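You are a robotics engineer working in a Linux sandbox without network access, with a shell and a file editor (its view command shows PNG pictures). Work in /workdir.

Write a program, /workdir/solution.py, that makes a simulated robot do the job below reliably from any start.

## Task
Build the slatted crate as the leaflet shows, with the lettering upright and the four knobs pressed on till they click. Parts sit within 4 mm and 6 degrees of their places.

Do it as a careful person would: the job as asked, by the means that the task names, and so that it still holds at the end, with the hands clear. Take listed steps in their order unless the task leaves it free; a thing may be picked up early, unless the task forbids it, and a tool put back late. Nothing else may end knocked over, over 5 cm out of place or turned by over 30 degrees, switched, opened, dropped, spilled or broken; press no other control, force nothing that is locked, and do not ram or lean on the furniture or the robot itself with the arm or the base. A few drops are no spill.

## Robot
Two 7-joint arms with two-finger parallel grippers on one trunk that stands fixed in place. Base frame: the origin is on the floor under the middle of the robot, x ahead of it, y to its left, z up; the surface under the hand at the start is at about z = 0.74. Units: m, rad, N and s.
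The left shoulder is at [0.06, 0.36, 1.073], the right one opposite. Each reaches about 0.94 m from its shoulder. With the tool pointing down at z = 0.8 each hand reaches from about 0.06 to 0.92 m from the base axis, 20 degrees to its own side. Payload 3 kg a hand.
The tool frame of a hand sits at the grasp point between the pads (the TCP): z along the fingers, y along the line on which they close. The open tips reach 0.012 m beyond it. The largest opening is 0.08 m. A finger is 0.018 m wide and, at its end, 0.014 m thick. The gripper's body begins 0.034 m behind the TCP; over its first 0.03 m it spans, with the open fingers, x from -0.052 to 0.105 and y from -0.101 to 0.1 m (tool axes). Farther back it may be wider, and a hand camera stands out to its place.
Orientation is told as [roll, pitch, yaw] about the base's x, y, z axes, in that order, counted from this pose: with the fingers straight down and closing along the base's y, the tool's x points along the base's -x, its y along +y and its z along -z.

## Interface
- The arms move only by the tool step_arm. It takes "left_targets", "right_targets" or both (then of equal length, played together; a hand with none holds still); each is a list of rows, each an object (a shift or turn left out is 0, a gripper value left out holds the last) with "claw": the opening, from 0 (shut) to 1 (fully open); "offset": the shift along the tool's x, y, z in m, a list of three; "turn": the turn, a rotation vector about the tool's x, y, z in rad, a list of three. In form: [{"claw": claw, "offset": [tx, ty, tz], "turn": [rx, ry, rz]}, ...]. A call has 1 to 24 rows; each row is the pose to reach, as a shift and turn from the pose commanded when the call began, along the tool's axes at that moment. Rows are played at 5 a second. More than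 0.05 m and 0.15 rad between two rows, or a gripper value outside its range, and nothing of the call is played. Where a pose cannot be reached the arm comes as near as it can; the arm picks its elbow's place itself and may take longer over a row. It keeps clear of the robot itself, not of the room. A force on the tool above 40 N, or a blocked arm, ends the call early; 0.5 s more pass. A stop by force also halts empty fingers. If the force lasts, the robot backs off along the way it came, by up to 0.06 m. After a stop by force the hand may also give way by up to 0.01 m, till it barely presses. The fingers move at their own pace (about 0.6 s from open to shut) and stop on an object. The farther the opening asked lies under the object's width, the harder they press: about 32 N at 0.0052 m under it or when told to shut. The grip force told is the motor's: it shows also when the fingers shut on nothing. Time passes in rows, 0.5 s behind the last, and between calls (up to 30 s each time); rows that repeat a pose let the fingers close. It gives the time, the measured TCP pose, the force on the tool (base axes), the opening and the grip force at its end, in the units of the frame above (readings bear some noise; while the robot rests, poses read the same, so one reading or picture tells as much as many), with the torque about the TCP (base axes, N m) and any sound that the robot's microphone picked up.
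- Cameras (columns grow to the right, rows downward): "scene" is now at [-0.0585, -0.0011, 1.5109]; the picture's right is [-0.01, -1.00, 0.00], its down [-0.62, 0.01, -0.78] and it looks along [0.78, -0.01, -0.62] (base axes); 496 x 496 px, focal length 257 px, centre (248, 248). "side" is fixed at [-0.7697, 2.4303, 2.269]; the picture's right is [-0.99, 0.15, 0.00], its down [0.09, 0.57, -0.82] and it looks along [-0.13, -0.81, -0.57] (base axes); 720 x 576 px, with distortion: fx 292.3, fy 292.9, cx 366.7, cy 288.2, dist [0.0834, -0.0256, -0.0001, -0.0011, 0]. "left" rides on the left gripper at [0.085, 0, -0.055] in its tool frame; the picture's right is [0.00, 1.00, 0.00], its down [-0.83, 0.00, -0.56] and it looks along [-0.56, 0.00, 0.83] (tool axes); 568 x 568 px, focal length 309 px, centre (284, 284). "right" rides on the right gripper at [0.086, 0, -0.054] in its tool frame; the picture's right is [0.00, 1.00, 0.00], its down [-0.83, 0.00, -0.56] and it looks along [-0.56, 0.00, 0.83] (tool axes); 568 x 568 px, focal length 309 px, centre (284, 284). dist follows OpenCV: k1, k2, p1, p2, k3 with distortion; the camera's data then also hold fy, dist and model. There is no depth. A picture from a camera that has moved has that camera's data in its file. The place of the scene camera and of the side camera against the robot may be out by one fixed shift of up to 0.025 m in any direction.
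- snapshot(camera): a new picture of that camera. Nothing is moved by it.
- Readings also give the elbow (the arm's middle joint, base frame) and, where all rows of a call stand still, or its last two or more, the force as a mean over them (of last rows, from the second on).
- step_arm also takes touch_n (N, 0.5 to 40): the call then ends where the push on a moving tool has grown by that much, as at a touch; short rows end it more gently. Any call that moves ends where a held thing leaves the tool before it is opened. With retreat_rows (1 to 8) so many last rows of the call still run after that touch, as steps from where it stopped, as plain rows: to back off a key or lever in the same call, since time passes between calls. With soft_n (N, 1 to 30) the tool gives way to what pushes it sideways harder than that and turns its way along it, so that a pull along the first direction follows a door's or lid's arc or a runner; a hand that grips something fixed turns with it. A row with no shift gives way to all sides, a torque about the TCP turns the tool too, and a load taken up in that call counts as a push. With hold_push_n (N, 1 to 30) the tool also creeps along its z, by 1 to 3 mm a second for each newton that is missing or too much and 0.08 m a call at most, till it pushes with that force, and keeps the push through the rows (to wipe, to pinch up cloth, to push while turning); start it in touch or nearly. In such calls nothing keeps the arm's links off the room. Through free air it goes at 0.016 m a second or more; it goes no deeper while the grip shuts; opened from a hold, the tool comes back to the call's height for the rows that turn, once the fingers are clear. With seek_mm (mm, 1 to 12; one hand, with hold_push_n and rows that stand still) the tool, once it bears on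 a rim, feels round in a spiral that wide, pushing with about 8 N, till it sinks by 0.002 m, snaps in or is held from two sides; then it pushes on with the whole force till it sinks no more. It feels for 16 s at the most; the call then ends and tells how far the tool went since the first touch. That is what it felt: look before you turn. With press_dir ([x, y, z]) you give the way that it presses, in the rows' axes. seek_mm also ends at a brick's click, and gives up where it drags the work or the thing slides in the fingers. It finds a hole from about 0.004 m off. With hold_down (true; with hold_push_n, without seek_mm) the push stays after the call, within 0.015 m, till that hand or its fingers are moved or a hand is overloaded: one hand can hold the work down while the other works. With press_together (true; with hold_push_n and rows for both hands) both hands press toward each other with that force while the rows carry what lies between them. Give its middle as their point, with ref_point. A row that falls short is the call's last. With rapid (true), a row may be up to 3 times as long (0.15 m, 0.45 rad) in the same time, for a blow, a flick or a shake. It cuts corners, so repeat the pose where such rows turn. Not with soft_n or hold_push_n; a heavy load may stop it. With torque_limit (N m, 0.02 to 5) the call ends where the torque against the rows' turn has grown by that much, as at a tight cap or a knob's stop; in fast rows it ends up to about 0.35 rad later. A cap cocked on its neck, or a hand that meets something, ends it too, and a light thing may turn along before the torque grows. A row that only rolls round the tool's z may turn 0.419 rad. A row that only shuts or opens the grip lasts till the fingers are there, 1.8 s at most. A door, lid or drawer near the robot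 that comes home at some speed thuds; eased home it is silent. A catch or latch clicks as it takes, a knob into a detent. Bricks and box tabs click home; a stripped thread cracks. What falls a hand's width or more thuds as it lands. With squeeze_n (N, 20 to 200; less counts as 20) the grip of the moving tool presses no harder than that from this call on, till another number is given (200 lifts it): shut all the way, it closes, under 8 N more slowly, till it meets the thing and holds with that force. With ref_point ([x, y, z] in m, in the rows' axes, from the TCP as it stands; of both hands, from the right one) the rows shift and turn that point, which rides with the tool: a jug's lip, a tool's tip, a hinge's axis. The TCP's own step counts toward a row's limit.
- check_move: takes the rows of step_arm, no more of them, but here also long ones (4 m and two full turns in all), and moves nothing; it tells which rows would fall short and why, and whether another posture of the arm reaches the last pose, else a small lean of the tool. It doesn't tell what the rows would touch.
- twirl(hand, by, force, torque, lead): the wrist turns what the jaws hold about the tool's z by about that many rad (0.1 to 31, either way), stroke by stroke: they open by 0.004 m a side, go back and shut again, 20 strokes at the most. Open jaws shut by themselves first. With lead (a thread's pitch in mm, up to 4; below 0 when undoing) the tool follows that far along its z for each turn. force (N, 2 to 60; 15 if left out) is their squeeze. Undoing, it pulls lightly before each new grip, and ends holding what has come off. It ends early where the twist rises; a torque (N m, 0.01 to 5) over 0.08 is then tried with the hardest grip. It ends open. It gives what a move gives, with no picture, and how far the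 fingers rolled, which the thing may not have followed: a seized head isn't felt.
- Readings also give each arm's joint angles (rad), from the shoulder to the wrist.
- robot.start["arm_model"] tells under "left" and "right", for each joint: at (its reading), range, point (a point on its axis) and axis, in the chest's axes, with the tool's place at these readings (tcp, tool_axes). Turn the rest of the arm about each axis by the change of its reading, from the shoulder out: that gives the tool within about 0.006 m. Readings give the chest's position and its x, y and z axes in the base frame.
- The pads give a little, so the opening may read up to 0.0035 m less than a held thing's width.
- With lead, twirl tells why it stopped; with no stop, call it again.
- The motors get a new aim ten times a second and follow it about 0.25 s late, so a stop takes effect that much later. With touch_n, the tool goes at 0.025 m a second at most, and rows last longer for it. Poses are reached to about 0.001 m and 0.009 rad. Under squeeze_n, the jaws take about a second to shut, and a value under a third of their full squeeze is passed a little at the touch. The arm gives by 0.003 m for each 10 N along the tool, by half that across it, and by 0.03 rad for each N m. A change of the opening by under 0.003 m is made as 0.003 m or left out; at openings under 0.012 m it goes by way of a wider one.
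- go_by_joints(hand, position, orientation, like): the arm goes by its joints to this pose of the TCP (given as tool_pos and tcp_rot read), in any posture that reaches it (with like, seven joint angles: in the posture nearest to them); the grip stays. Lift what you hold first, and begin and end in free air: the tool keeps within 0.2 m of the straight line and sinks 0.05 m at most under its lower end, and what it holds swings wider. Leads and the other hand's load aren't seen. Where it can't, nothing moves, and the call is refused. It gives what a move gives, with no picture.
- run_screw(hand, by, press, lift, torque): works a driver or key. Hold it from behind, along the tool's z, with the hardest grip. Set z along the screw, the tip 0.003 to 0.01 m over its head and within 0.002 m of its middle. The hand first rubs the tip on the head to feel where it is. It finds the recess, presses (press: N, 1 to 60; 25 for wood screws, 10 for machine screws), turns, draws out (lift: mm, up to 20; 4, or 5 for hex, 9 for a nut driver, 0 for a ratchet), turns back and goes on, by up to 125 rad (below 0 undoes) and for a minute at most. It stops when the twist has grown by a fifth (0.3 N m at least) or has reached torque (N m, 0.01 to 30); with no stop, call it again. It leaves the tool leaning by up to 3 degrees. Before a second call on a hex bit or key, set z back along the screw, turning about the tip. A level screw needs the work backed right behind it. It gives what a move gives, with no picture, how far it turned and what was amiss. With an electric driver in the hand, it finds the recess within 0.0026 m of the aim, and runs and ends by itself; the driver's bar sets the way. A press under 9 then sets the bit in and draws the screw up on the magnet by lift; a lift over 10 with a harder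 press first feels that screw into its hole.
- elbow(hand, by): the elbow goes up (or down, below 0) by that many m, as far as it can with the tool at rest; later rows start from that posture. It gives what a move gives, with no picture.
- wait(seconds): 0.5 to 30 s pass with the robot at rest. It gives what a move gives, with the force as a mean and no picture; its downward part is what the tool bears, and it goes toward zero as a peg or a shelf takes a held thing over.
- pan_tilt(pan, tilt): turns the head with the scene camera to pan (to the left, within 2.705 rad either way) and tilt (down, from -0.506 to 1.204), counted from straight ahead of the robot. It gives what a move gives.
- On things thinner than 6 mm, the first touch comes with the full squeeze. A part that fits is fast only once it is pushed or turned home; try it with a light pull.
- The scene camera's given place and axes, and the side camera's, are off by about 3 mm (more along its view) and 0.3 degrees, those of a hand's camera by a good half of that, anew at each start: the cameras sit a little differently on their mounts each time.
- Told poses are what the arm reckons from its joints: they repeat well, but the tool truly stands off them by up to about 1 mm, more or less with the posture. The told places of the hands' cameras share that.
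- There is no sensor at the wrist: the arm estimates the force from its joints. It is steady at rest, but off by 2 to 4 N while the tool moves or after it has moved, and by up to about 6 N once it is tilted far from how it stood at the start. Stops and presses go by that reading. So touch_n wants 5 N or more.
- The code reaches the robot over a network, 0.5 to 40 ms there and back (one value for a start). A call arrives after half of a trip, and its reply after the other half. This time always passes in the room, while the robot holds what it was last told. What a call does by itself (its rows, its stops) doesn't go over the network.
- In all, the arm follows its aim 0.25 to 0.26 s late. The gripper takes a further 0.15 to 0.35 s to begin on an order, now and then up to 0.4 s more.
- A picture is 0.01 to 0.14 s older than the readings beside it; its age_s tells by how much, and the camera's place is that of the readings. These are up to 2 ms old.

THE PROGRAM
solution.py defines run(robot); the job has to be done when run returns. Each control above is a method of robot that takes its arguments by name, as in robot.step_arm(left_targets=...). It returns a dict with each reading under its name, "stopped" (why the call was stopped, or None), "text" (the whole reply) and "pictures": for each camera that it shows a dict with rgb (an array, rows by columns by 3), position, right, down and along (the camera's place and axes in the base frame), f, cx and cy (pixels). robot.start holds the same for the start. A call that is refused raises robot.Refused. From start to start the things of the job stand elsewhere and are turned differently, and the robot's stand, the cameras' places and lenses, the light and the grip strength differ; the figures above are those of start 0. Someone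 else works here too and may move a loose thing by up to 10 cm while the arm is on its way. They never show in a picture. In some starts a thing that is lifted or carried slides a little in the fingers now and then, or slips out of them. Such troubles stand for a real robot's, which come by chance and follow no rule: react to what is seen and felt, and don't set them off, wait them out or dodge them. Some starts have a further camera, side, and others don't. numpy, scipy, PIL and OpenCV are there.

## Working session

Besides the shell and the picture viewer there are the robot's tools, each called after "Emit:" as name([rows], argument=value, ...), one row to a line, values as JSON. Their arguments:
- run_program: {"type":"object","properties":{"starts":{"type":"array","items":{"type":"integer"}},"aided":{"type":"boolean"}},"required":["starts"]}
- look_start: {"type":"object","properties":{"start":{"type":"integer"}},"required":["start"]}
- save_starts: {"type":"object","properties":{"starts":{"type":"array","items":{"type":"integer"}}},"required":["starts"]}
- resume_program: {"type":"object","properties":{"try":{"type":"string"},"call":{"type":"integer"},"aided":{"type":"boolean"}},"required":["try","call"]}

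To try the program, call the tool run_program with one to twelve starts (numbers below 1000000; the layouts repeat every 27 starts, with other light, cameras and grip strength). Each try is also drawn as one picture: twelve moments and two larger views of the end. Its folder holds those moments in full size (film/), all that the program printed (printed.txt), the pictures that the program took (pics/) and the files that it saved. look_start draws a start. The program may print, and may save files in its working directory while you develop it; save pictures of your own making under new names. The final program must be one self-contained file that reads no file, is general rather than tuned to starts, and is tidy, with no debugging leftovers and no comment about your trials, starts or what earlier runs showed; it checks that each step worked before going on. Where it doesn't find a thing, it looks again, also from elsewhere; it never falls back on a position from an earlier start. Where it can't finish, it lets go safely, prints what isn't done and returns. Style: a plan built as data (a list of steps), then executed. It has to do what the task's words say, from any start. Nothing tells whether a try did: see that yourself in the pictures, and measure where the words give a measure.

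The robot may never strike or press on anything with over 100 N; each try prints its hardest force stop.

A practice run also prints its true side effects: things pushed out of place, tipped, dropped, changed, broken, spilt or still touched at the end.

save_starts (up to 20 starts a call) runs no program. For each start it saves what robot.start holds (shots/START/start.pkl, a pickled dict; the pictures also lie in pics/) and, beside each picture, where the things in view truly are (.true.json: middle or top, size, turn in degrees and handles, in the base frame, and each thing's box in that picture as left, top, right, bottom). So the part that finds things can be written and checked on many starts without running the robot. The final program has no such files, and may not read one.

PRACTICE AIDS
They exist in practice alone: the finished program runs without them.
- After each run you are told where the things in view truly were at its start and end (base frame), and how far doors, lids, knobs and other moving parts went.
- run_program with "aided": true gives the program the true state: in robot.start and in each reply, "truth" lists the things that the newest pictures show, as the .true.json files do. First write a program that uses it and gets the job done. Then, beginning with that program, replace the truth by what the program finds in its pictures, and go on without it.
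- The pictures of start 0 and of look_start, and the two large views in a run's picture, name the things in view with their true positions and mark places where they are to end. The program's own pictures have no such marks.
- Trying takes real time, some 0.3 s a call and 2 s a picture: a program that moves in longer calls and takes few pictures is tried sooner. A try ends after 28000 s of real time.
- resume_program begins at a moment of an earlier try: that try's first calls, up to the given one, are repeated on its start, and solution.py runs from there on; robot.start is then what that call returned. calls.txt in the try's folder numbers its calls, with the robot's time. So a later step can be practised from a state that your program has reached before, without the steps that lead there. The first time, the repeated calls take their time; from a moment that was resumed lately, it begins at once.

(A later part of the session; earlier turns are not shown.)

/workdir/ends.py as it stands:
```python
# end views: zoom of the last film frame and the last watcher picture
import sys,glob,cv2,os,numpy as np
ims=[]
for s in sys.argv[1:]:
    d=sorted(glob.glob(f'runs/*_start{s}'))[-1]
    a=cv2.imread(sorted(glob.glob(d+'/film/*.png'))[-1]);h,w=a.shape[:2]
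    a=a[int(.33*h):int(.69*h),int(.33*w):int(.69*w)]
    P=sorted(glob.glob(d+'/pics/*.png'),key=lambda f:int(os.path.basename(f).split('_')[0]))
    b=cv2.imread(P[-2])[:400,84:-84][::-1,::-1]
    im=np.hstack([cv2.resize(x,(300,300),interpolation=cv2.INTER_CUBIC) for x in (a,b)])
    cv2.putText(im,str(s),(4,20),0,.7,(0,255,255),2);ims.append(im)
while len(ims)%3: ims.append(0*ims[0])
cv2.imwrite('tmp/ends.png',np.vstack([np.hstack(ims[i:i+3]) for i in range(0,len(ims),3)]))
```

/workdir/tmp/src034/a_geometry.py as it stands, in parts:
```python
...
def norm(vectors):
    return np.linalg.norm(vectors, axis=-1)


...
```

View /workdir/tmp/ends.png

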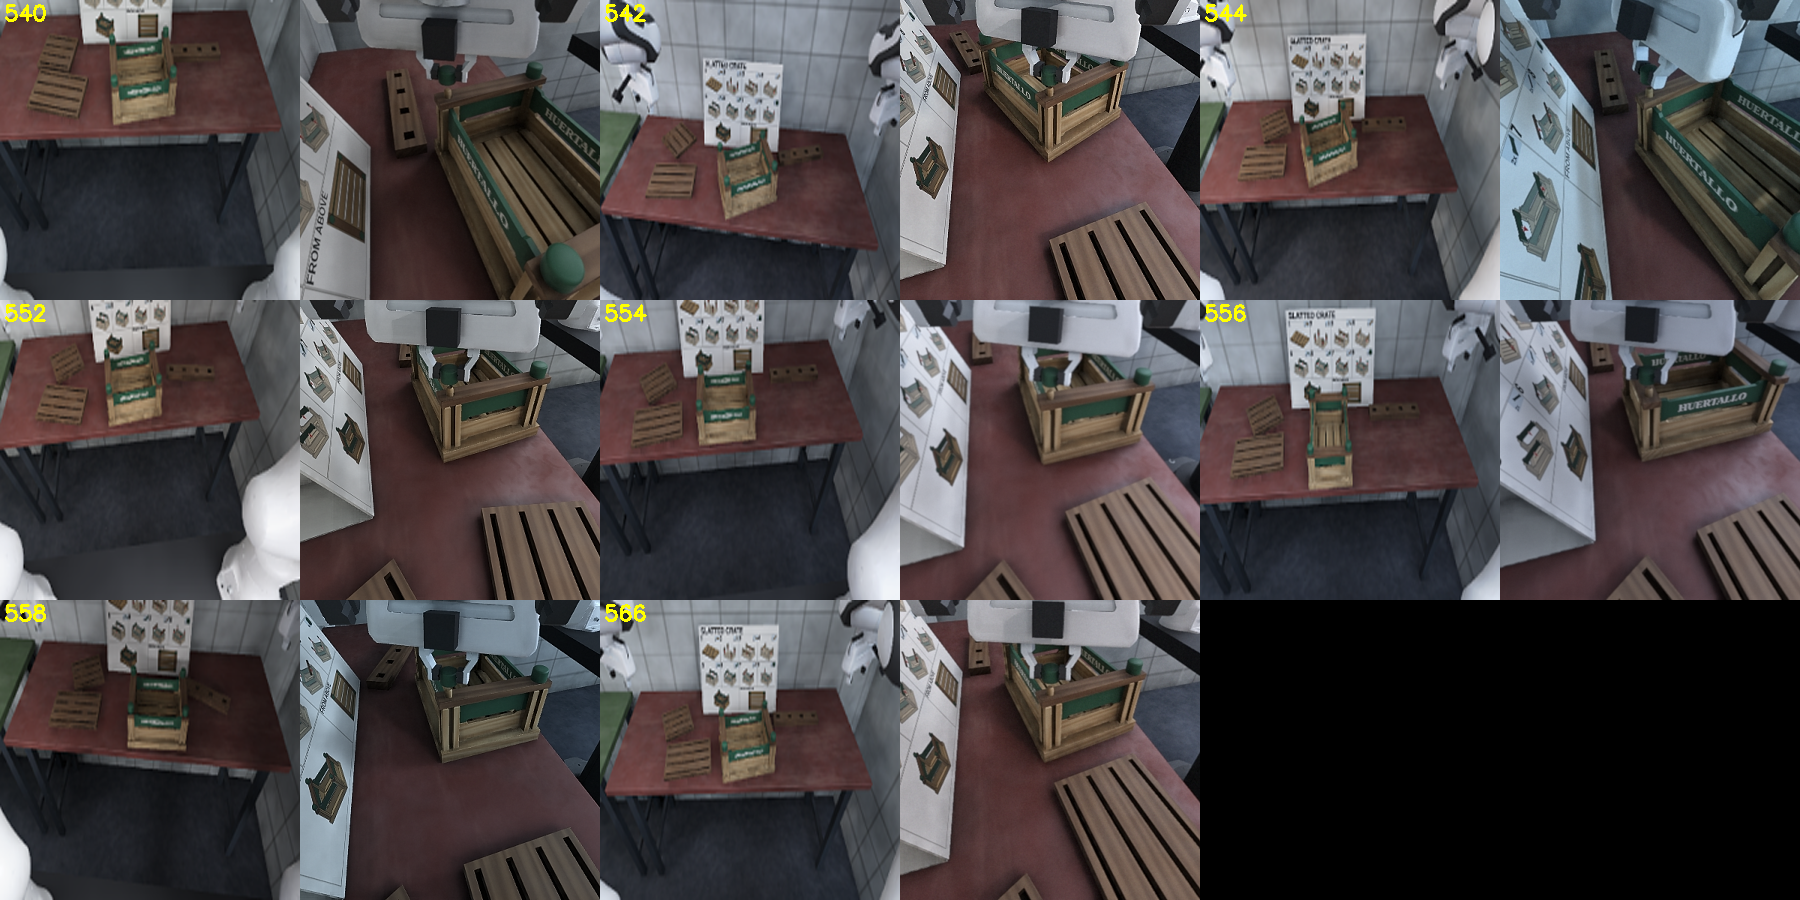

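Emit:
run_program(starts=[541,543,545,553,555,557,559])

```text
start 541: the program ran to its end; ended at 777 s after 358 calls; force stops 0; side effects: none; picture: runs/035_start541/film.png
truly, at the start (base frame, m): slatted crate floor middle [0.652, 0.124, 0.752], turned 80.0 degrees; corner post middle [0.796, -0.066, 0.81], turned -90.0 degrees; corner post middle [0.796, -0.132, 0.81], turned -90.0 degrees; corner post middle [0.796, -0.198, 0.81], turned -90.0 degrees; corner post middle [0.796, -0.264, 0.81], turned -90.0 degrees; long plain slat middle [0.574, 0.455, 0.766], turned -97.0 degrees; long plain slat middle [0.612, 0.45, 0.766], turned -97.0 degrees; long green slat middle [0.65, 0.445, 0.766], turned -97.0 degrees; long green slat middle [0.687, 0.441, 0.766], turned -97.0 degrees; short plain slat middle [0.788, 0.481, 0.766], turned -104.0 degrees; short plain slat middle [0.825, 0.471, 0.766], turned -104.0 degrees; short green slat middle [0.862, 0.462, 0.766], turned -104.0 degrees; short green slat middle [0.899, 0.453, 0.766], turned -104.0 degrees; carrying bar middle [0.654, -0.324, 0.746], turned 84.0 degrees; carrying bar middle [0.853, -0.37, 0.746], turned 165.0 degrees; post knob middle [0.733, -0.14, 0.75], turned 79.0 degrees
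truly, at the end (base frame, m): slatted crate floor middle [0.614, 0.015, 0.752], turned 94.0 degrees; corner post middle [0.679, 0.129, 0.81], turned -86.0 degrees; corner post middle [0.549, -0.098, 0.81], turned -86.0 degrees; corner post middle [0.533, 0.118, 0.81], turned -85.0 degrees; corner post middle [0.694, -0.087, 0.81], turned -176.0 degrees; long plain slat middle [0.687, 0.021, 0.786], turned -86.0 degrees; long plain slat middle [0.541, 0.01, 0.786], turned -86.0 degrees; long green slat middle [0.687, 0.021, 0.83], turned -86.0 degrees; long green slat middle [0.541, 0.01, 0.83], turned -86.0 degrees; short plain slat middle [0.622, -0.092, 0.786], turned 4.0 degrees; short plain slat middle [0.606, 0.123, 0.786], turned 4.0 degrees; short green slat middle [0.622, -0.093, 0.83], turned 4.0 degrees; short green slat middle [0.606, 0.124, 0.83], turned -176.0 degrees; carrying bar middle [0.621, -0.092, 0.859], turned 4.0 degrees; carrying bar middle [0.606, 0.124, 0.859], turned -176.0 degrees; post knob middle [0.694, -0.087, 0.876], turned 113.0 degrees
The crate is built.

start 543: the program ran to its end; ended at 751 s after 376 calls; force stops 0; side effects: none; picture: runs/035_start543/film.png
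truly, at the start (base frame, m): slatted crate floor middle [0.673, 0.097, 0.752], turned -178.0 degrees; corner post middle [0.797, -0.11, 0.81], turned -91.0 degrees; corner post middle [0.796, -0.176, 0.81], turned -91.0 degrees; corner post middle [0.795, -0.242, 0.81], turned -91.0 degrees; corner post middle [0.793, -0.308, 0.81], turned -91.0 degrees; long plain slat middle [0.583, 0.426, 0.766], turned -84.0 degrees; long plain slat middle [0.621, 0.429, 0.766], turned -84.0 degrees; long green slat middle [0.659, 0.433, 0.766], turned -84.0 degrees; long green slat middle [0.696, 0.437, 0.766], turned -84.0 degrees; short plain slat middle [0.832, 0.427, 0.766], turned -83.0 degrees; short plain slat middle [0.869, 0.431, 0.766], turned -83.0 degrees; short green slat middle [0.907, 0.436, 0.766], turned -83.0 degrees; short green slat middle [0.945, 0.441, 0.766], turned -83.0 degrees; carrying bar middle [0.653, -0.189, 0.746], turned -101.0 degrees; carrying bar middle [0.719, -0.211, 0.746], turned -92.0 degrees; post knob middle [0.857, -0.216, 0.75], turned 45.0 degrees
truly, at the end (base frame, m): slatted crate floor middle [0.634, 0.021, 0.752], turned -177.0 degrees; corner post middle [0.738, 0.1, 0.81], turned -88.0 degrees; corner post middle [0.522, 0.088, 0.81], turned -87.0 degrees; corner post middle [0.746, -0.046, 0.81], turned -87.0 degrees; corner post middle [0.53, -0.058, 0.81], turned -87.0 degrees; long plain slat middle [0.638, -0.052, 0.786], turned 3.0 degrees; long plain slat middle [0.63, 0.094, 0.786], turned 3.0 degrees; long green slat middle [0.638, -0.052, 0.83], turned 3.0 degrees; long green slat middle [0.63, 0.094, 0.83], turned 3.0 degrees; short plain slat middle [0.526, 0.015, 0.786], turned -87.0 degrees; short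 plain slat middle [0.741, 0.027, 0.786], turned -87.0 degrees; short green slat middle [0.526, 0.015, 0.83], turned -87.0 degrees; short green slat middle [0.742, 0.027, 0.83], turned -87.0 degrees; carrying bar middle [0.526, 0.015, 0.859], turned -87.0 degrees; carrying bar middle [0.742, 0.027, 0.859], turned -87.0 degrees; post knob middle [0.738, 0.1, 0.876], turned 76.0 degrees
The crate is built.

start 545: the program ran to its end; ended at 814 s after 403 calls; force stops 0; side effects: none; picture: runs/035_start545/film.png
truly, at the start (base frame, m): slatted crate floor middle [0.705, 0.078, 0.752], turned -91.0 degrees; corner post middle [0.757, -0.181, 0.81], turned -96.0 degrees; corner post middle [0.75, -0.246, 0.81], turned -96.0 degrees; corner post middle [0.743, -0.312, 0.81], turned -96.0 degrees; corner post middle [0.736, -0.378, 0.81], turned -96.0 degrees; long plain slat middle [0.566, 0.339, 0.766], turned -93.0 degrees; long plain slat middle [0.604, 0.337, 0.766], turned -93.0 degrees; long green slat middle [0.642, 0.334, 0.766], turned -93.0 degrees; long green slat middle [0.68, 0.332, 0.766], turned -93.0 degrees; short plain slat middle [0.743, 0.388, 0.766], turned -91.0 degrees; short plain slat middle [0.781, 0.387, 0.766], turned -91.0 degrees; short green slat middle [0.819, 0.386, 0.766], turned -91.0 degrees; short green slat middle [0.857, 0.386, 0.766], turned -91.0 degrees; carrying bar middle [0.662, -0.273, 0.746], turned -89.0 degrees; carrying bar middle [0.617, -0.18, 0.746], turned 90.0 degrees; post knob middle [0.691, -0.089, 0.75], turned -88.0 degrees
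truly, at the end (base frame, m): slatted crate floor middle [0.643, 0.002, 0.752], turned -68.0 degrees; corner post middle [0.616, -0.126, 0.81], turned -67.0 degrees; corner post middle [0.534, 0.074, 0.81], turned -68.0 degrees; corner post middle [0.751, -0.07, 0.81], turned -67.0 degrees; corner post middle [0.669, 0.13, 0.81], turned -68.0 degrees; long plain slat middle [0.71, 0.03, 0.786], turned -68.0 degrees; long plain slat middle [0.575, -0.025, 0.786], turned -68.0 degrees; long green slat middle [0.71, 0.029, 0.83], turned -68.0 degrees; long green slat middle [0.575, -0.025, 0.83], turned -67.0 degrees; short plain slat middle [0.602, 0.102, 0.786], turned 22.0 degrees; short plain slat middle [0.684, -0.098, 0.786], turned -158.0 degrees; short green slat middle [0.602, 0.102, 0.83], turned -158.0 degrees; short green slat middle [0.685, -0.098, 0.83], turned -158.0 degrees; carrying bar middle [0.683, -0.097, 0.859], turned -158.0 degrees; carrying bar middle [0.601, 0.103, 0.859], turned 22.0 degrees; post knob middle [0.534, 0.074, 0.876], turned -96.0 degrees
fit bar 1: the bar slipped out of the fingers
The crate is built.

start 553: the program ran to its end; ended at 823 s after 399 calls; force stops 0; side effects: none; picture: runs/035_start553/film.png
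truly, at the start (base frame, m): slatted crate floor middle [0.715, 0.019, 0.752], turned -92.0 degrees; corner post middle [0.79, -0.215, 0.81], turned -87.0 degrees; corner post middle [0.794, -0.281, 0.81], turned -87.0 degrees; corner post middle [0.797, -0.347, 0.81], turned -87.0 degrees; corner post middle [0.801, -0.413, 0.81], turned -87.0 degrees; long plain slat middle [0.581, 0.354, 0.766], turned -96.0 degrees; long plain slat middle [0.619, 0.35, 0.766], turned -96.0 degrees; long green slat middle [0.657, 0.346, 0.766], turned -96.0 degrees; long green slat middle [0.694, 0.343, 0.766], turned -96.0 degrees; short plain slat middle [0.815, 0.365, 0.766], turned -73.0 degrees; short plain slat middle [0.852, 0.375, 0.766], turned -73.0 degrees; short green slat middle [0.888, 0.386, 0.766], turned -73.0 degrees; short green slat middle [0.925, 0.397, 0.766], turned -73.0 degrees; carrying bar middle [0.536, 0.009, 0.746], turned -84.0 degrees; carrying bar middle [0.681, -0.239, 0.746], turned -109.0 degrees; post knob middle [0.582, -0.312, 0.75], turned -64.0 degrees
truly, at the end (base frame, m): slatted crate floor middle [0.646, -0.008, 0.752], turned -78.0 degrees; corner post middle [0.552, 0.082, 0.81], turned -78.0 degrees; corner post middle [0.597, -0.129, 0.81], turned -78.0 degrees; corner post middle [0.739, -0.098, 0.81], turned -78.0 degrees; corner post middle [0.694, 0.113, 0.81], turned 12.0 degrees; long plain slat middle [0.717, 0.007, 0.786], turned -78.0 degrees; long plain slat middle [0.574, -0.024, 0.786], turned 102.0 degrees; long green slat middle [0.717, 0.007, 0.83], turned -78.0 degrees; long green slat middle [0.574, -0.024, 0.83], turned -78.0 degrees; short plain slat middle [0.669, -0.114, 0.786], turned -168.0 degrees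; short plain slat middle [0.623, 0.097, 0.786], turned 12.0 degrees; short green slat middle [0.669, -0.114, 0.83], turned 12.0 degrees; short green slat middle [0.624, 0.097, 0.83], turned -168.0 degrees; carrying bar middle [0.668, -0.113, 0.859], turned -168.0 degrees; carrying bar middle [0.622, 0.097, 0.859], turned -167.0 degrees; post knob middle [0.597, -0.129, 0.876], turned -53.0 degrees
The crate is built.

start 555: the program ran to its end; ended at 873 s after 412 calls; force stops 0; side effects: none; picture: runs/035_start555/film.png
truly, at the start (base frame, m): slatted crate floor middle [0.671, 0.091, 0.752], turned 166.0 degrees; corner post middle [0.796, -0.166, 0.81], turned -90.0 degrees; corner post middle [0.796, -0.232, 0.81], turned -90.0 degrees; corner post middle [0.796, -0.298, 0.81], turned -90.0 degrees; corner post middle [0.796, -0.364, 0.81], turned -90.0 degrees; long plain slat middle [0.578, 0.389, 0.766], turned -93.0 degrees; long plain slat middle [0.616, 0.387, 0.766], turned -93.0 degrees; long green slat middle [0.654, 0.385, 0.766], turned -93.0 degrees; long green slat middle [0.692, 0.382, 0.766], turned -93.0 degrees; short plain slat middle [0.825, 0.357, 0.766], turned -76.0 degrees; short plain slat middle [0.862, 0.366, 0.766], turned -76.0 degrees; short green slat middle [0.899, 0.375, 0.766], turned -76.0 degrees; short green slat middle [0.936, 0.384, 0.766], turned -76.0 degrees; carrying bar middle [0.554, -0.264, 0.746], turned -91.0 degrees; carrying bar middle [0.731, -0.344, 0.746], turned 92.0 degrees; post knob middle [0.719, -0.066, 0.75], turned 3.0 degrees
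truly, at the end (base frame, m): slatted crate floor middle [0.645, -0.004, 0.752], turned 107.0 degrees; corner post middle [0.682, 0.121, 0.81], turned 18.0 degrees; corner post middle [0.543, 0.077, 0.81], turned -162.0 degrees; corner post middle [0.608, -0.129, 0.81], turned -73.0 degrees; corner post middle [0.747, -0.085, 0.81], turned 17.0 degrees; long plain slat middle [0.715, 0.018, 0.786], turned -73.0 degrees; long plain slat middle [0.576, -0.026, 0.786], turned -73.0 degrees; long green slat middle [0.715, 0.018, 0.83], turned -73.0 degrees; long green slat middle [0.575, -0.026, 0.83], turned -73.0 degrees; short plain slat middle [0.613, 0.099, 0.786], turned 18.0 degrees; short plain slat middle [0.677, -0.107, 0.786], turned -162.0 degrees; short green slat middle [0.678, -0.107, 0.83], turned 18.0 degrees; short green slat middle [0.613, 0.099, 0.83], turned -163.0 degrees; carrying bar middle [0.678, -0.107, 0.859], turned -163.0 degrees; carrying bar middle [0.612, 0.099, 0.859], turned 18.0 degrees; post knob middle [0.608, -0.129, 0.876], turned 19.0 degrees
fit post 4: the post slipped out of the fingers
The crate is built.

start 557: the program ran to its end; ended at 724 s after 350 calls; force stops 0; side effects: none; picture: runs/035_start557/film.png
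truly, at the start (base frame, m): slatted crate floor middle [0.716, 0.029, 0.752], turned -86.0 degrees; corner post middle [0.795, -0.157, 0.81], turned -92.0 degrees; corner post middle [0.793, -0.223, 0.81], turned -92.0 degrees; corner post middle [0.79, -0.289, 0.81], turned -92.0 degrees; corner post middle [0.787, -0.355, 0.81], turned -92.0 degrees; long plain slat middle [0.564, 0.349, 0.766], turned -92.0 degrees; long plain slat middle [0.602, 0.348, 0.766], turned -92.0 degrees; long green slat middle [0.64, 0.347, 0.766], turned -92.0 degrees; long green slat middle [0.678, 0.346, 0.766], turned -92.0 degrees; short plain slat middle [0.747, 0.41, 0.766], turned -88.0 degrees; short plain slat middle [0.785, 0.412, 0.766], turned -88.0 degrees; short green slat middle [0.823, 0.413, 0.766], turned -88.0 degrees; short green slat middle [0.861, 0.415, 0.766], turned -88.0 degrees; carrying bar middle [0.597, -0.224, 0.746], turned -105.0 degrees; carrying bar middle [0.7, -0.247, 0.746], turned -74.0 degrees; post knob middle [0.683, -0.385, 0.75], turned 147.0 degrees
truly, at the end (base frame, m): slatted crate floor middle [0.657, 0.037, 0.752], turned -72.0 degrees; corner post middle [0.694, 0.162, 0.81], turned -73.0 degrees; corner post middle [0.555, 0.118, 0.81], turned -72.0 degrees; corner post middle [0.621, -0.088, 0.81], turned -72.0 degrees; corner post middle [0.76, -0.044, 0.81], turned -72.0 degrees; long plain slat middle [0.728, 0.059, 0.786], turned -72.0 degrees; long plain slat middle [0.588, 0.015, 0.786], turned -72.0 degrees; long green slat middle [0.727, 0.058, 0.83], turned -72.0 degrees; long green slat middle [0.588, 0.016, 0.83], turned -72.0 degrees; short plain slat middle [0.624, 0.139, 0.786], turned -162.0 degrees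; short plain slat middle [0.691, -0.067, 0.786], turned -162.0 degrees; short green slat middle [0.625, 0.14, 0.83], turned 18.0 degrees; short green slat middle [0.691, -0.067, 0.83], turned -162.0 degrees; carrying bar middle [0.69, -0.066, 0.859], turned -162.0 degrees; carrying bar middle [0.625, 0.139, 0.859], turned -162.0 degrees; post knob middle [0.621, -0.088, 0.876], turned 164.0 degrees
The crate is built.

start 559: the program ran to its end; ended at 1061 s after 494 calls; force stops 0; side effects: none; picture: runs/035_start559/film.png
truly, at the start (base frame, m): slatted crate floor middle [0.711, 0.117, 0.752], turned -86.0 degrees; corner post middle [0.795, -0.102, 0.81], turned -91.0 degrees; corner post middle [0.794, -0.168, 0.81], turned -91.0 degrees; corner post middle [0.793, -0.234, 0.81], turned -91.0 degrees; corner post middle [0.792, -0.3, 0.81], turned -91.0 degrees; long plain slat middle [0.579, 0.381, 0.766], turned -85.0 degrees; long plain slat middle [0.617, 0.384, 0.766], turned -85.0 degrees; long green slat middle [0.655, 0.388, 0.766], turned -85.0 degrees; long green slat middle [0.693, 0.391, 0.766], turned -85.0 degrees; short plain slat middle [0.81, 0.435, 0.766], turned -102.0 degrees; short plain slat middle [0.848, 0.428, 0.766], turned -102.0 degrees; short green slat middle [0.885, 0.42, 0.766], turned -102.0 degrees; short green slat middle [0.922, 0.412, 0.766], turned -102.0 degrees; carrying bar middle [0.617, -0.323, 0.746], turned 86.0 degrees; carrying bar middle [0.892, -0.23, 0.746], turned -66.0 degrees; post knob middle [0.618, -0.172, 0.75], turned 147.0 degrees
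truly, at the end (base frame, m): slatted crate floor middle [0.649, 0.05, 0.752], turned -70.0 degrees; corner post middle [0.618, -0.076, 0.81], turned -70.0 degrees; corner post middle [0.544, 0.126, 0.81], turned -71.0 degrees; corner post middle [0.755, -0.026, 0.81], turned -70.0 degrees; corner post middle [0.681, 0.177, 0.81], turned -70.0 degrees; long plain slat middle [0.718, 0.075, 0.786], turned -70.0 degrees; long plain slat middle [0.58, 0.024, 0.786], turned -70.0 degrees; long green slat middle [0.718, 0.075, 0.83], turned 110.0 degrees; long green slat middle [0.58, 0.025, 0.83], turned -70.0 degrees; short plain slat middle [0.612, 0.152, 0.786], turned 20.0 degrees; short plain slat middle [0.687, -0.051, 0.786], turned -160.0 degrees; short green slat middle [0.687, -0.051, 0.83], turned -160.0 degrees; short green slat middle [0.612, 0.151, 0.83], turned -160.0 degrees; carrying bar middle [0.687, -0.051, 0.859], turned 20.0 degrees; carrying bar middle [0.612, 0.152, 0.859], turned -160.0 degrees; post knob middle [0.618, -0.076, 0.876], turned 109.0 degrees
make room for the crate: the knob slipped out of the fingers
fit long plain slat 1: the long plain slat slipped out of the fingers
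fit long green slat 2: the long green slat slipped out of the fingers
The crate is built.
```

```bash
cd /workdir && python ends.py 541 543 545 553 555 557 559; cmp solution.py runs/035_start559/solution.py && cmp solution.py runs/034_start540/solution.py && echo same file
python - <<'E'
# close views of the lettering in the tries where a lettered slat was dropped, and end views of all 15 crates
import cv2,glob,os,json,numpy as np
d='runs/035_start559'
P=sorted(glob.glob(d+'/pics/*.png'),key=lambda f:int(os.path.basename(f).split('_')[0]))[-18:]
ims=[cv2.resize(cv2.imread(p)[:420,74:-74][::-1,::-1],(300,300),interpolation=cv2.INTER_AREA) for p in P]
cv2.imwrite('tmp/a.png',np.vstack([np.hstack(ims[i:i+6]) for i in (0,6,12)]))
E
```

```text
same file
```

View /workdir/tmp/ends.png

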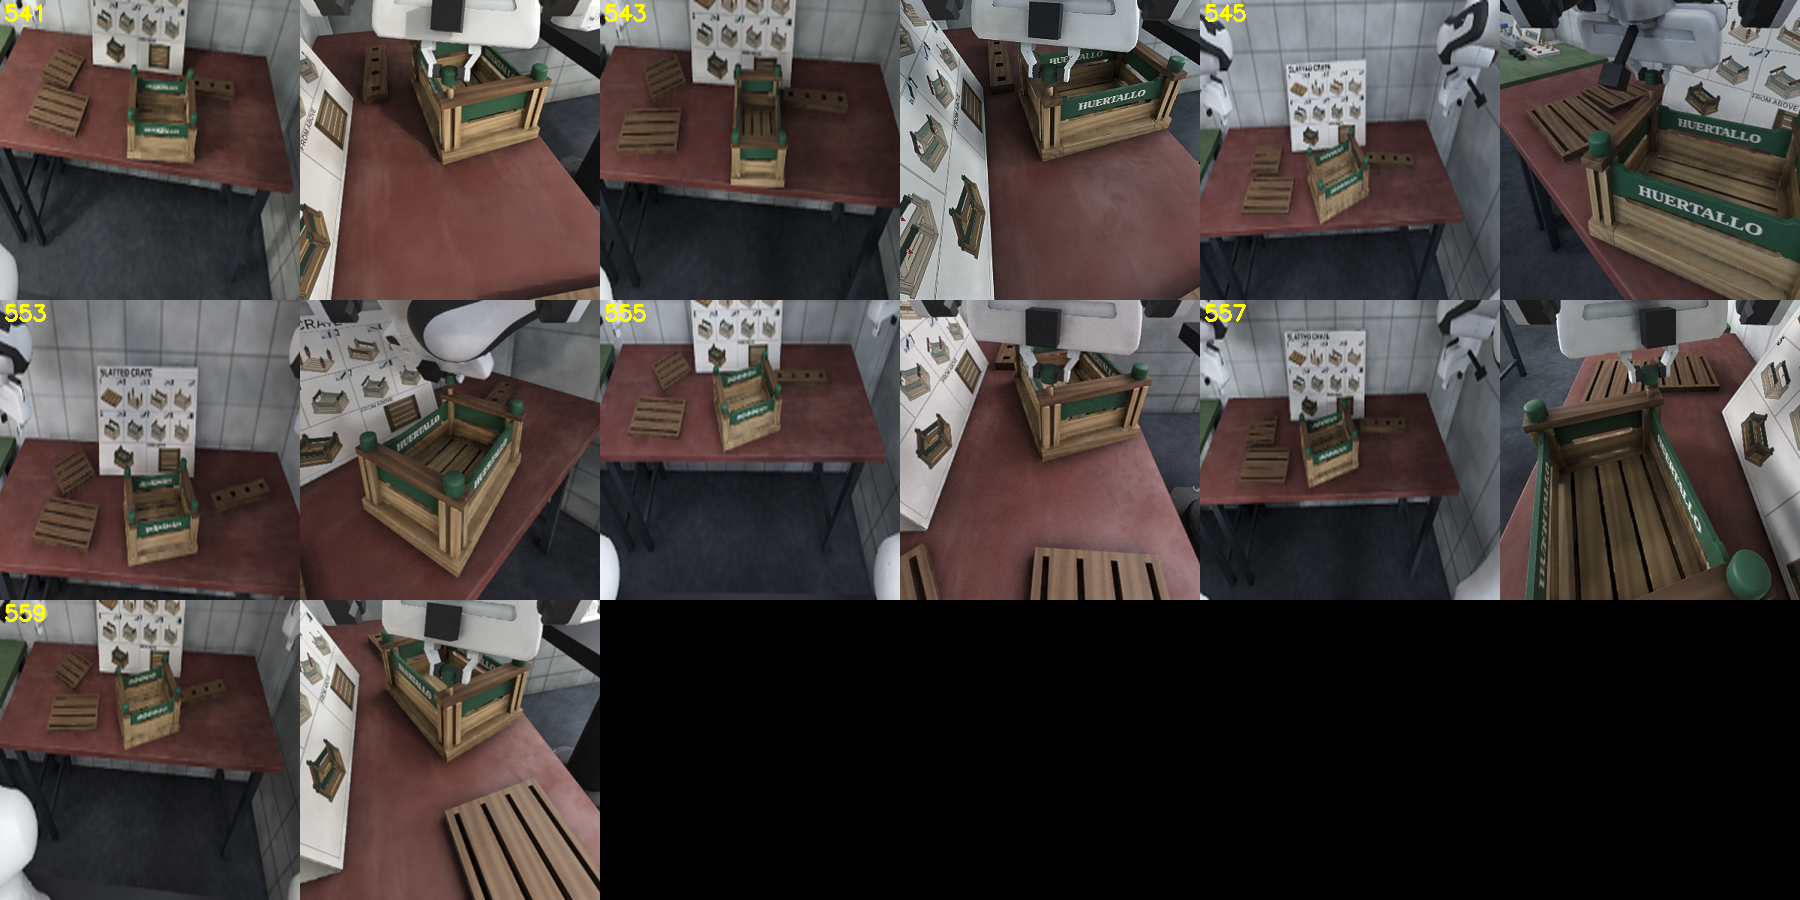

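View /workdir/tmp/a.png

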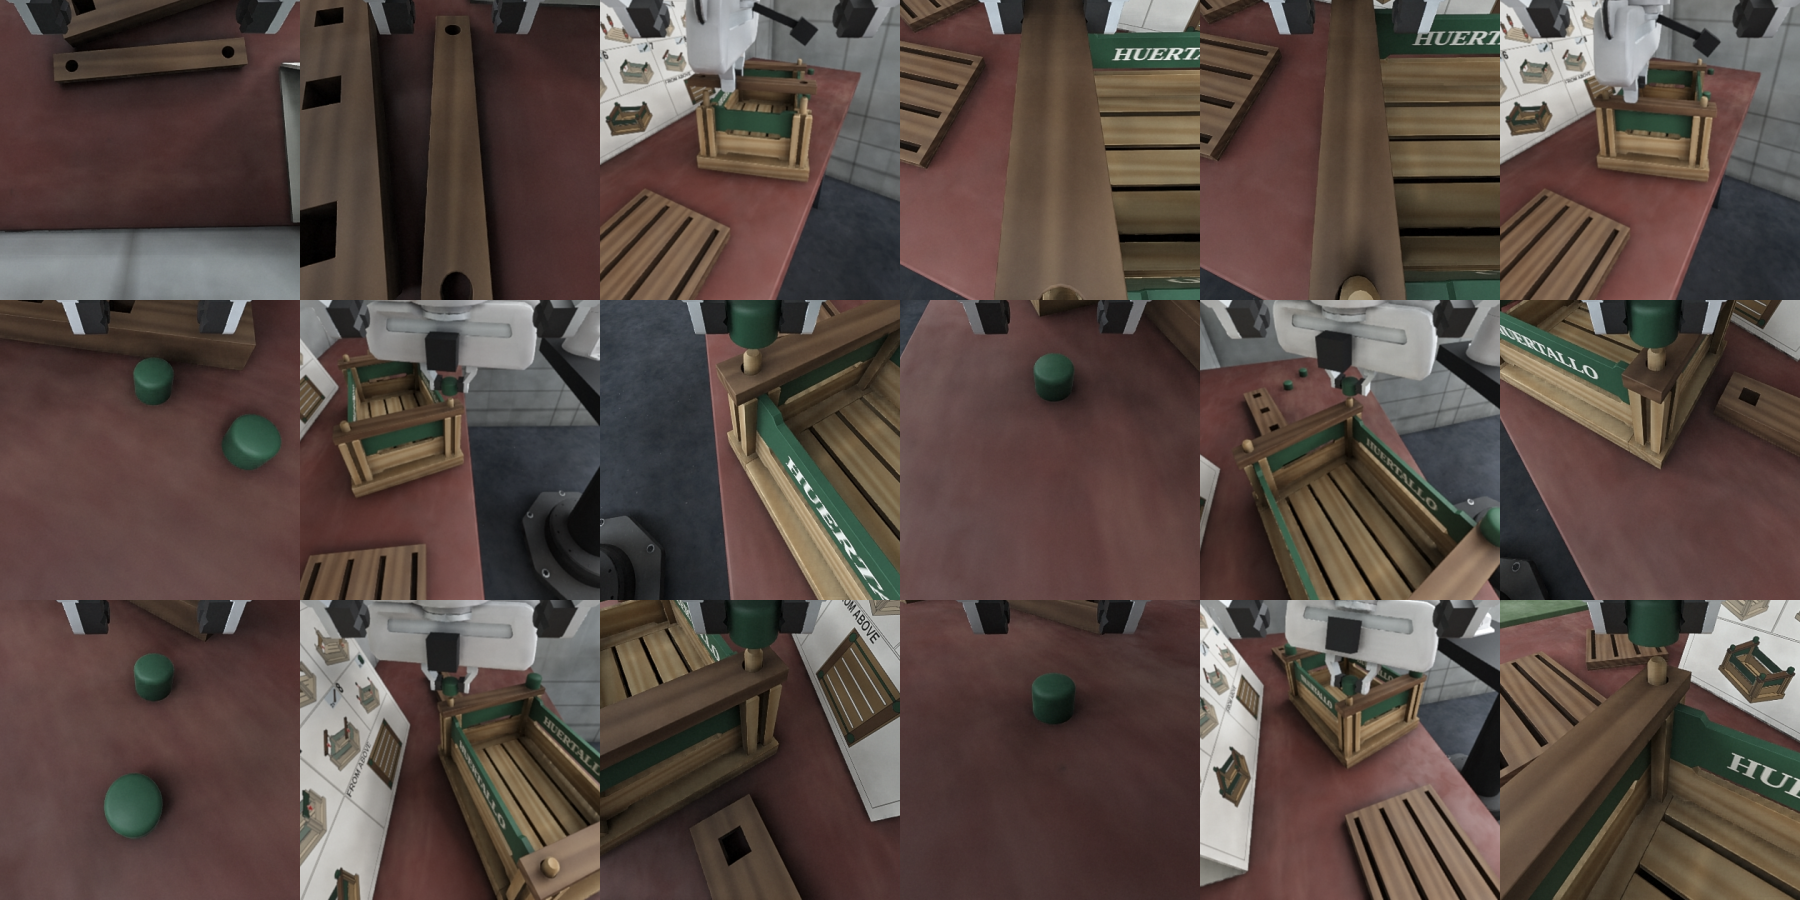

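```bash
cd /workdir && python - <<'E'
import numpy as np,cv2,glob,os
# x y yaw (mm, deg) from the replies: floor; 4 posts; 4 long slats; 4 short slats; 2 bars; the one listed knob
T={540:"629 -16 -84;569 -132 -84;545 83 -83;713 -116 -84;690 99 -83;702 -8 -84;557 -24 -84;702 -8 -83;557 -24 -84;641 -124 6;618 91 6;642 -124 -174;618 91 6;641 -123 6;618 91 -174;690 99 0",
542:"655 53 -68;628 -74 -69;547 126 -68;763 -20 -158;683 181 -69;723 80 -68;588 25 -68;724 80 -68;588 26 -68;615 153 -158;696 -47 22;696 -48 -158;615 153 -158;695 -48 22;614 153 -158;547 126 0",
544:"653 50 -72;689 175 -72;617 -76 -72;550 130 -72;756 -30 18;722 72 -72;583 27 -72;723 72 -72;584 27 -72;687 -53 -162;620 153 18;687 -52 18;620 153 18;619 153 18;686 -53 18;756 -30 0",
552:"625 -12 -85;543 89 -85;561 -126 -84;707 -114 -85;689 101 -85;698 -7 -85;552 -19 -85;698 -6 -85;552 -18 -85;635 -120 -175;616 96 5;617 95 5;635 -120 5;634 -119 5;615 95 -176;707 -114 0",
554:"665 -5 -89;737 104 -89;593 -114 -89;591 102 -89;740 -112 1;738 -4 -89;592 -6 91;738 -4 -89;592 -5 -89;667 -113 -179;663 103 1;663 103 1;667 -113 1;666 -113 1;663 104 -179;591 102 0",
556:"640 10 1;746 85 -89;533 -65 -89;530 81 -89;749 -61 1;642 -63 1;638 82 1;642 -63 1;639 83 1;748 12 -89;532 8 -89;748 12 -89;531 8 -89;532 8 91;747 12 -89;749 -61 0",
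558:"616 -6 92;686 104 2;692 -112 -179;546 -116 -88;540 100 -89;689 -4 -89;543 -7 -89;689 -4 -89;543 -7 -89;619 -114 1;614 102 2;619 -114 1;614 102 2;620 -114 2;613 102 -178;546 -116 0",
566:"632 -30 -81;721 -126 9;544 66 -81;688 88 -81;577 -148 9;704 -19 -81;560 -41 -81;705 -19 -81;560 -41 -81;649 -137 -171;616 77 9;649 -137 -171;616 76 9;648 -137 9;616 76 -172;544 66 0",
541:"614 15 94;679 129 -86;549 -98 -86;533 118 -85;694 -87 -176;687 21 -86;541 10 -86;687 21 -86;541 10 -86;622 -92 4;606 123 4;622 -93 4;606 124 -176;621 -92 4;606 124 -176;694 -87 0",
543:"634 21 -177;738 100 -88;522 88 -87;746 -46 -87;530 -58 -87;638 -52 3;630 94 3;638 -52 3;630 94 3;526 15 -87;741 27 -87;526 15 -87;742 27 -87;526 15 -87;742 27 -87;738 100 0",
545:"643 2 -68;616 -126 -67;534 74 -68;751 -70 -67;669 130 -68;710 30 -68;575 -25 -68;710 29 -68;575 -25 -67;602 102 22;684 -98 -158;602 102 -158;685 -98 -158;683 -97 -158;601 103 22;534 74 0",
553:"646 -8 -78;552 82 -78;597 -129 -78;739 -98 -78;694 113 12;717 7 -78;574 -24 102;717 7 -78;574 -24 -78;669 -114 -168;623 97 12;669 -114 12;624 97 -168;668 -113 -168;622 97 -167;597 -129 0",
555:"645 -4 107;682 121 18;543 77 -162;608 -129 -73;747 -85 17;715 18 -73;576 -26 -73;715 18 -73;575 -26 -73;613 99 18;677 -107 -162;678 -107 18;613 99 -163;678 -107 -163;612 99 18;608 -129 0",
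557:"657 37 -72;694 162 -73;555 118 -72;621 -88 -72;760 -44 -72;728 59 -72;588 15 -72;727 58 -72;588 16 -72;624 139 -162;691 -67 -162;625 140 18;691 -67 -162;690 -66 -162;625 139 -162;621 -88 0",
559:"649 50 -70;618 -76 -70;544 126 -71;755 -26 -70;681 177 -70;718 75 -70;580 24 -70;718 75 110;580 25 -70;612 152 20;687 -51 -160;687 -51 -160;612 151 -160;687 -51 20;612 152 -160;618 -76 0"}
nom=np.array([[108,73]]*4+[[0,73]]*4+[[108,0]]*6+[[108,73]])
for s,t in T.items():
    a=np.array([r.split() for r in t.split(';')],float);y=np.radians(a[0,2])
    p=(a[1:,:2]-a[0,:2])@np.array([[np.cos(y),-np.sin(y)],[np.sin(y),np.cos(y)]])
    print(s,'worst mm %.1f'%np.linalg.norm(abs(p)-nom,axis=1).max(),'worst deg',abs((a[1:-1,2]-a[0,2]+45)%90-45).max())
rows=[]
for s in (552,554,558,566,541,555):
    d=glob.glob(f'runs/*_start{s}')[0]
    P=sorted(glob.glob(d+'/pics/*.png'),key=lambda f:int(os.path.basename(f).split('_')[0]))
    r=np.hstack([cv2.resize(cv2.imread(P[i])[:420,74:-74][::-1,::-1],(260,260),interpolation=cv2.INTER_AREA) for i in (-11,-10,-8,-7,-5,-4,-1)])
    cv2.putText(r,str(s),(4,20),0,.7,(0,255,255),2);rows.append(r)
cv2.imwrite('tmp/a.png',np.vstack(rows))
E
```

```text
540 worst mm 1.8 worst deg 1.0
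542 worst mm 1.4 worst deg 1.0
544 worst mm 0.9 worst deg 0.0
552 worst mm 1.5 worst deg 1.0
554 worst mm 1.3 worst deg 0.0
556 worst mm 1.2 worst deg 0.0
558 worst mm 1.8 worst deg 1.0
566 worst mm 1.2 worst deg 1.0
541 worst mm 1.3 worst deg 1.0
543 worst mm 0.9 worst deg 1.0
545 worst mm 1.8 worst deg 1.0
553 worst mm 1.7 worst deg 1.0
555 worst mm 1.5 worst deg 1.0
557 worst mm 1.7 worst deg 1.0
559 worst mm 1.2 worst deg 1.0
```

View /workdir/tmp/a.png

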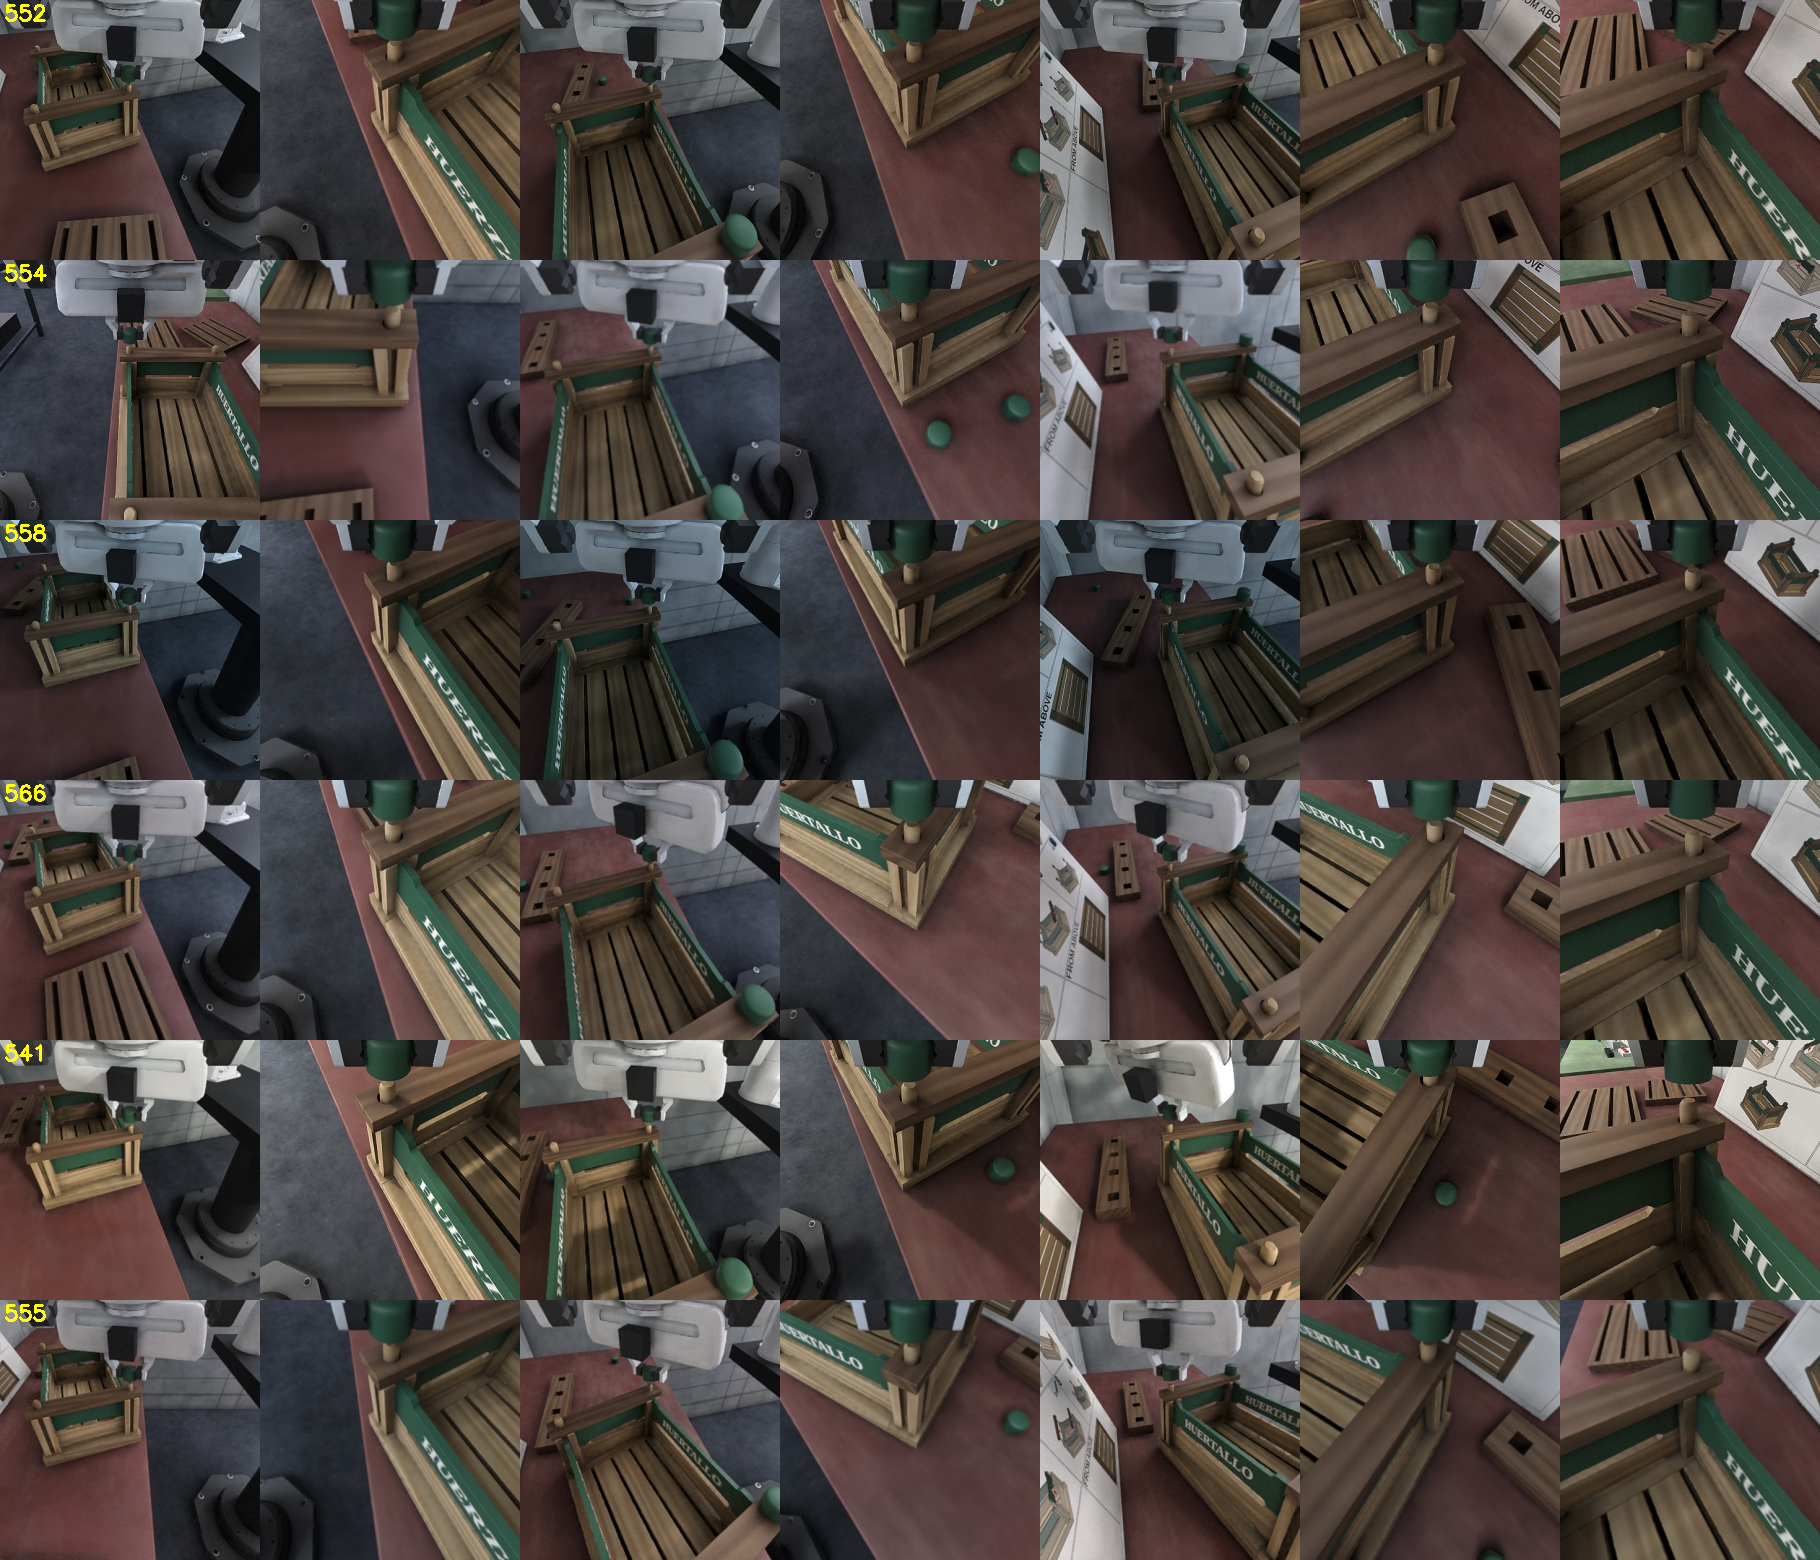

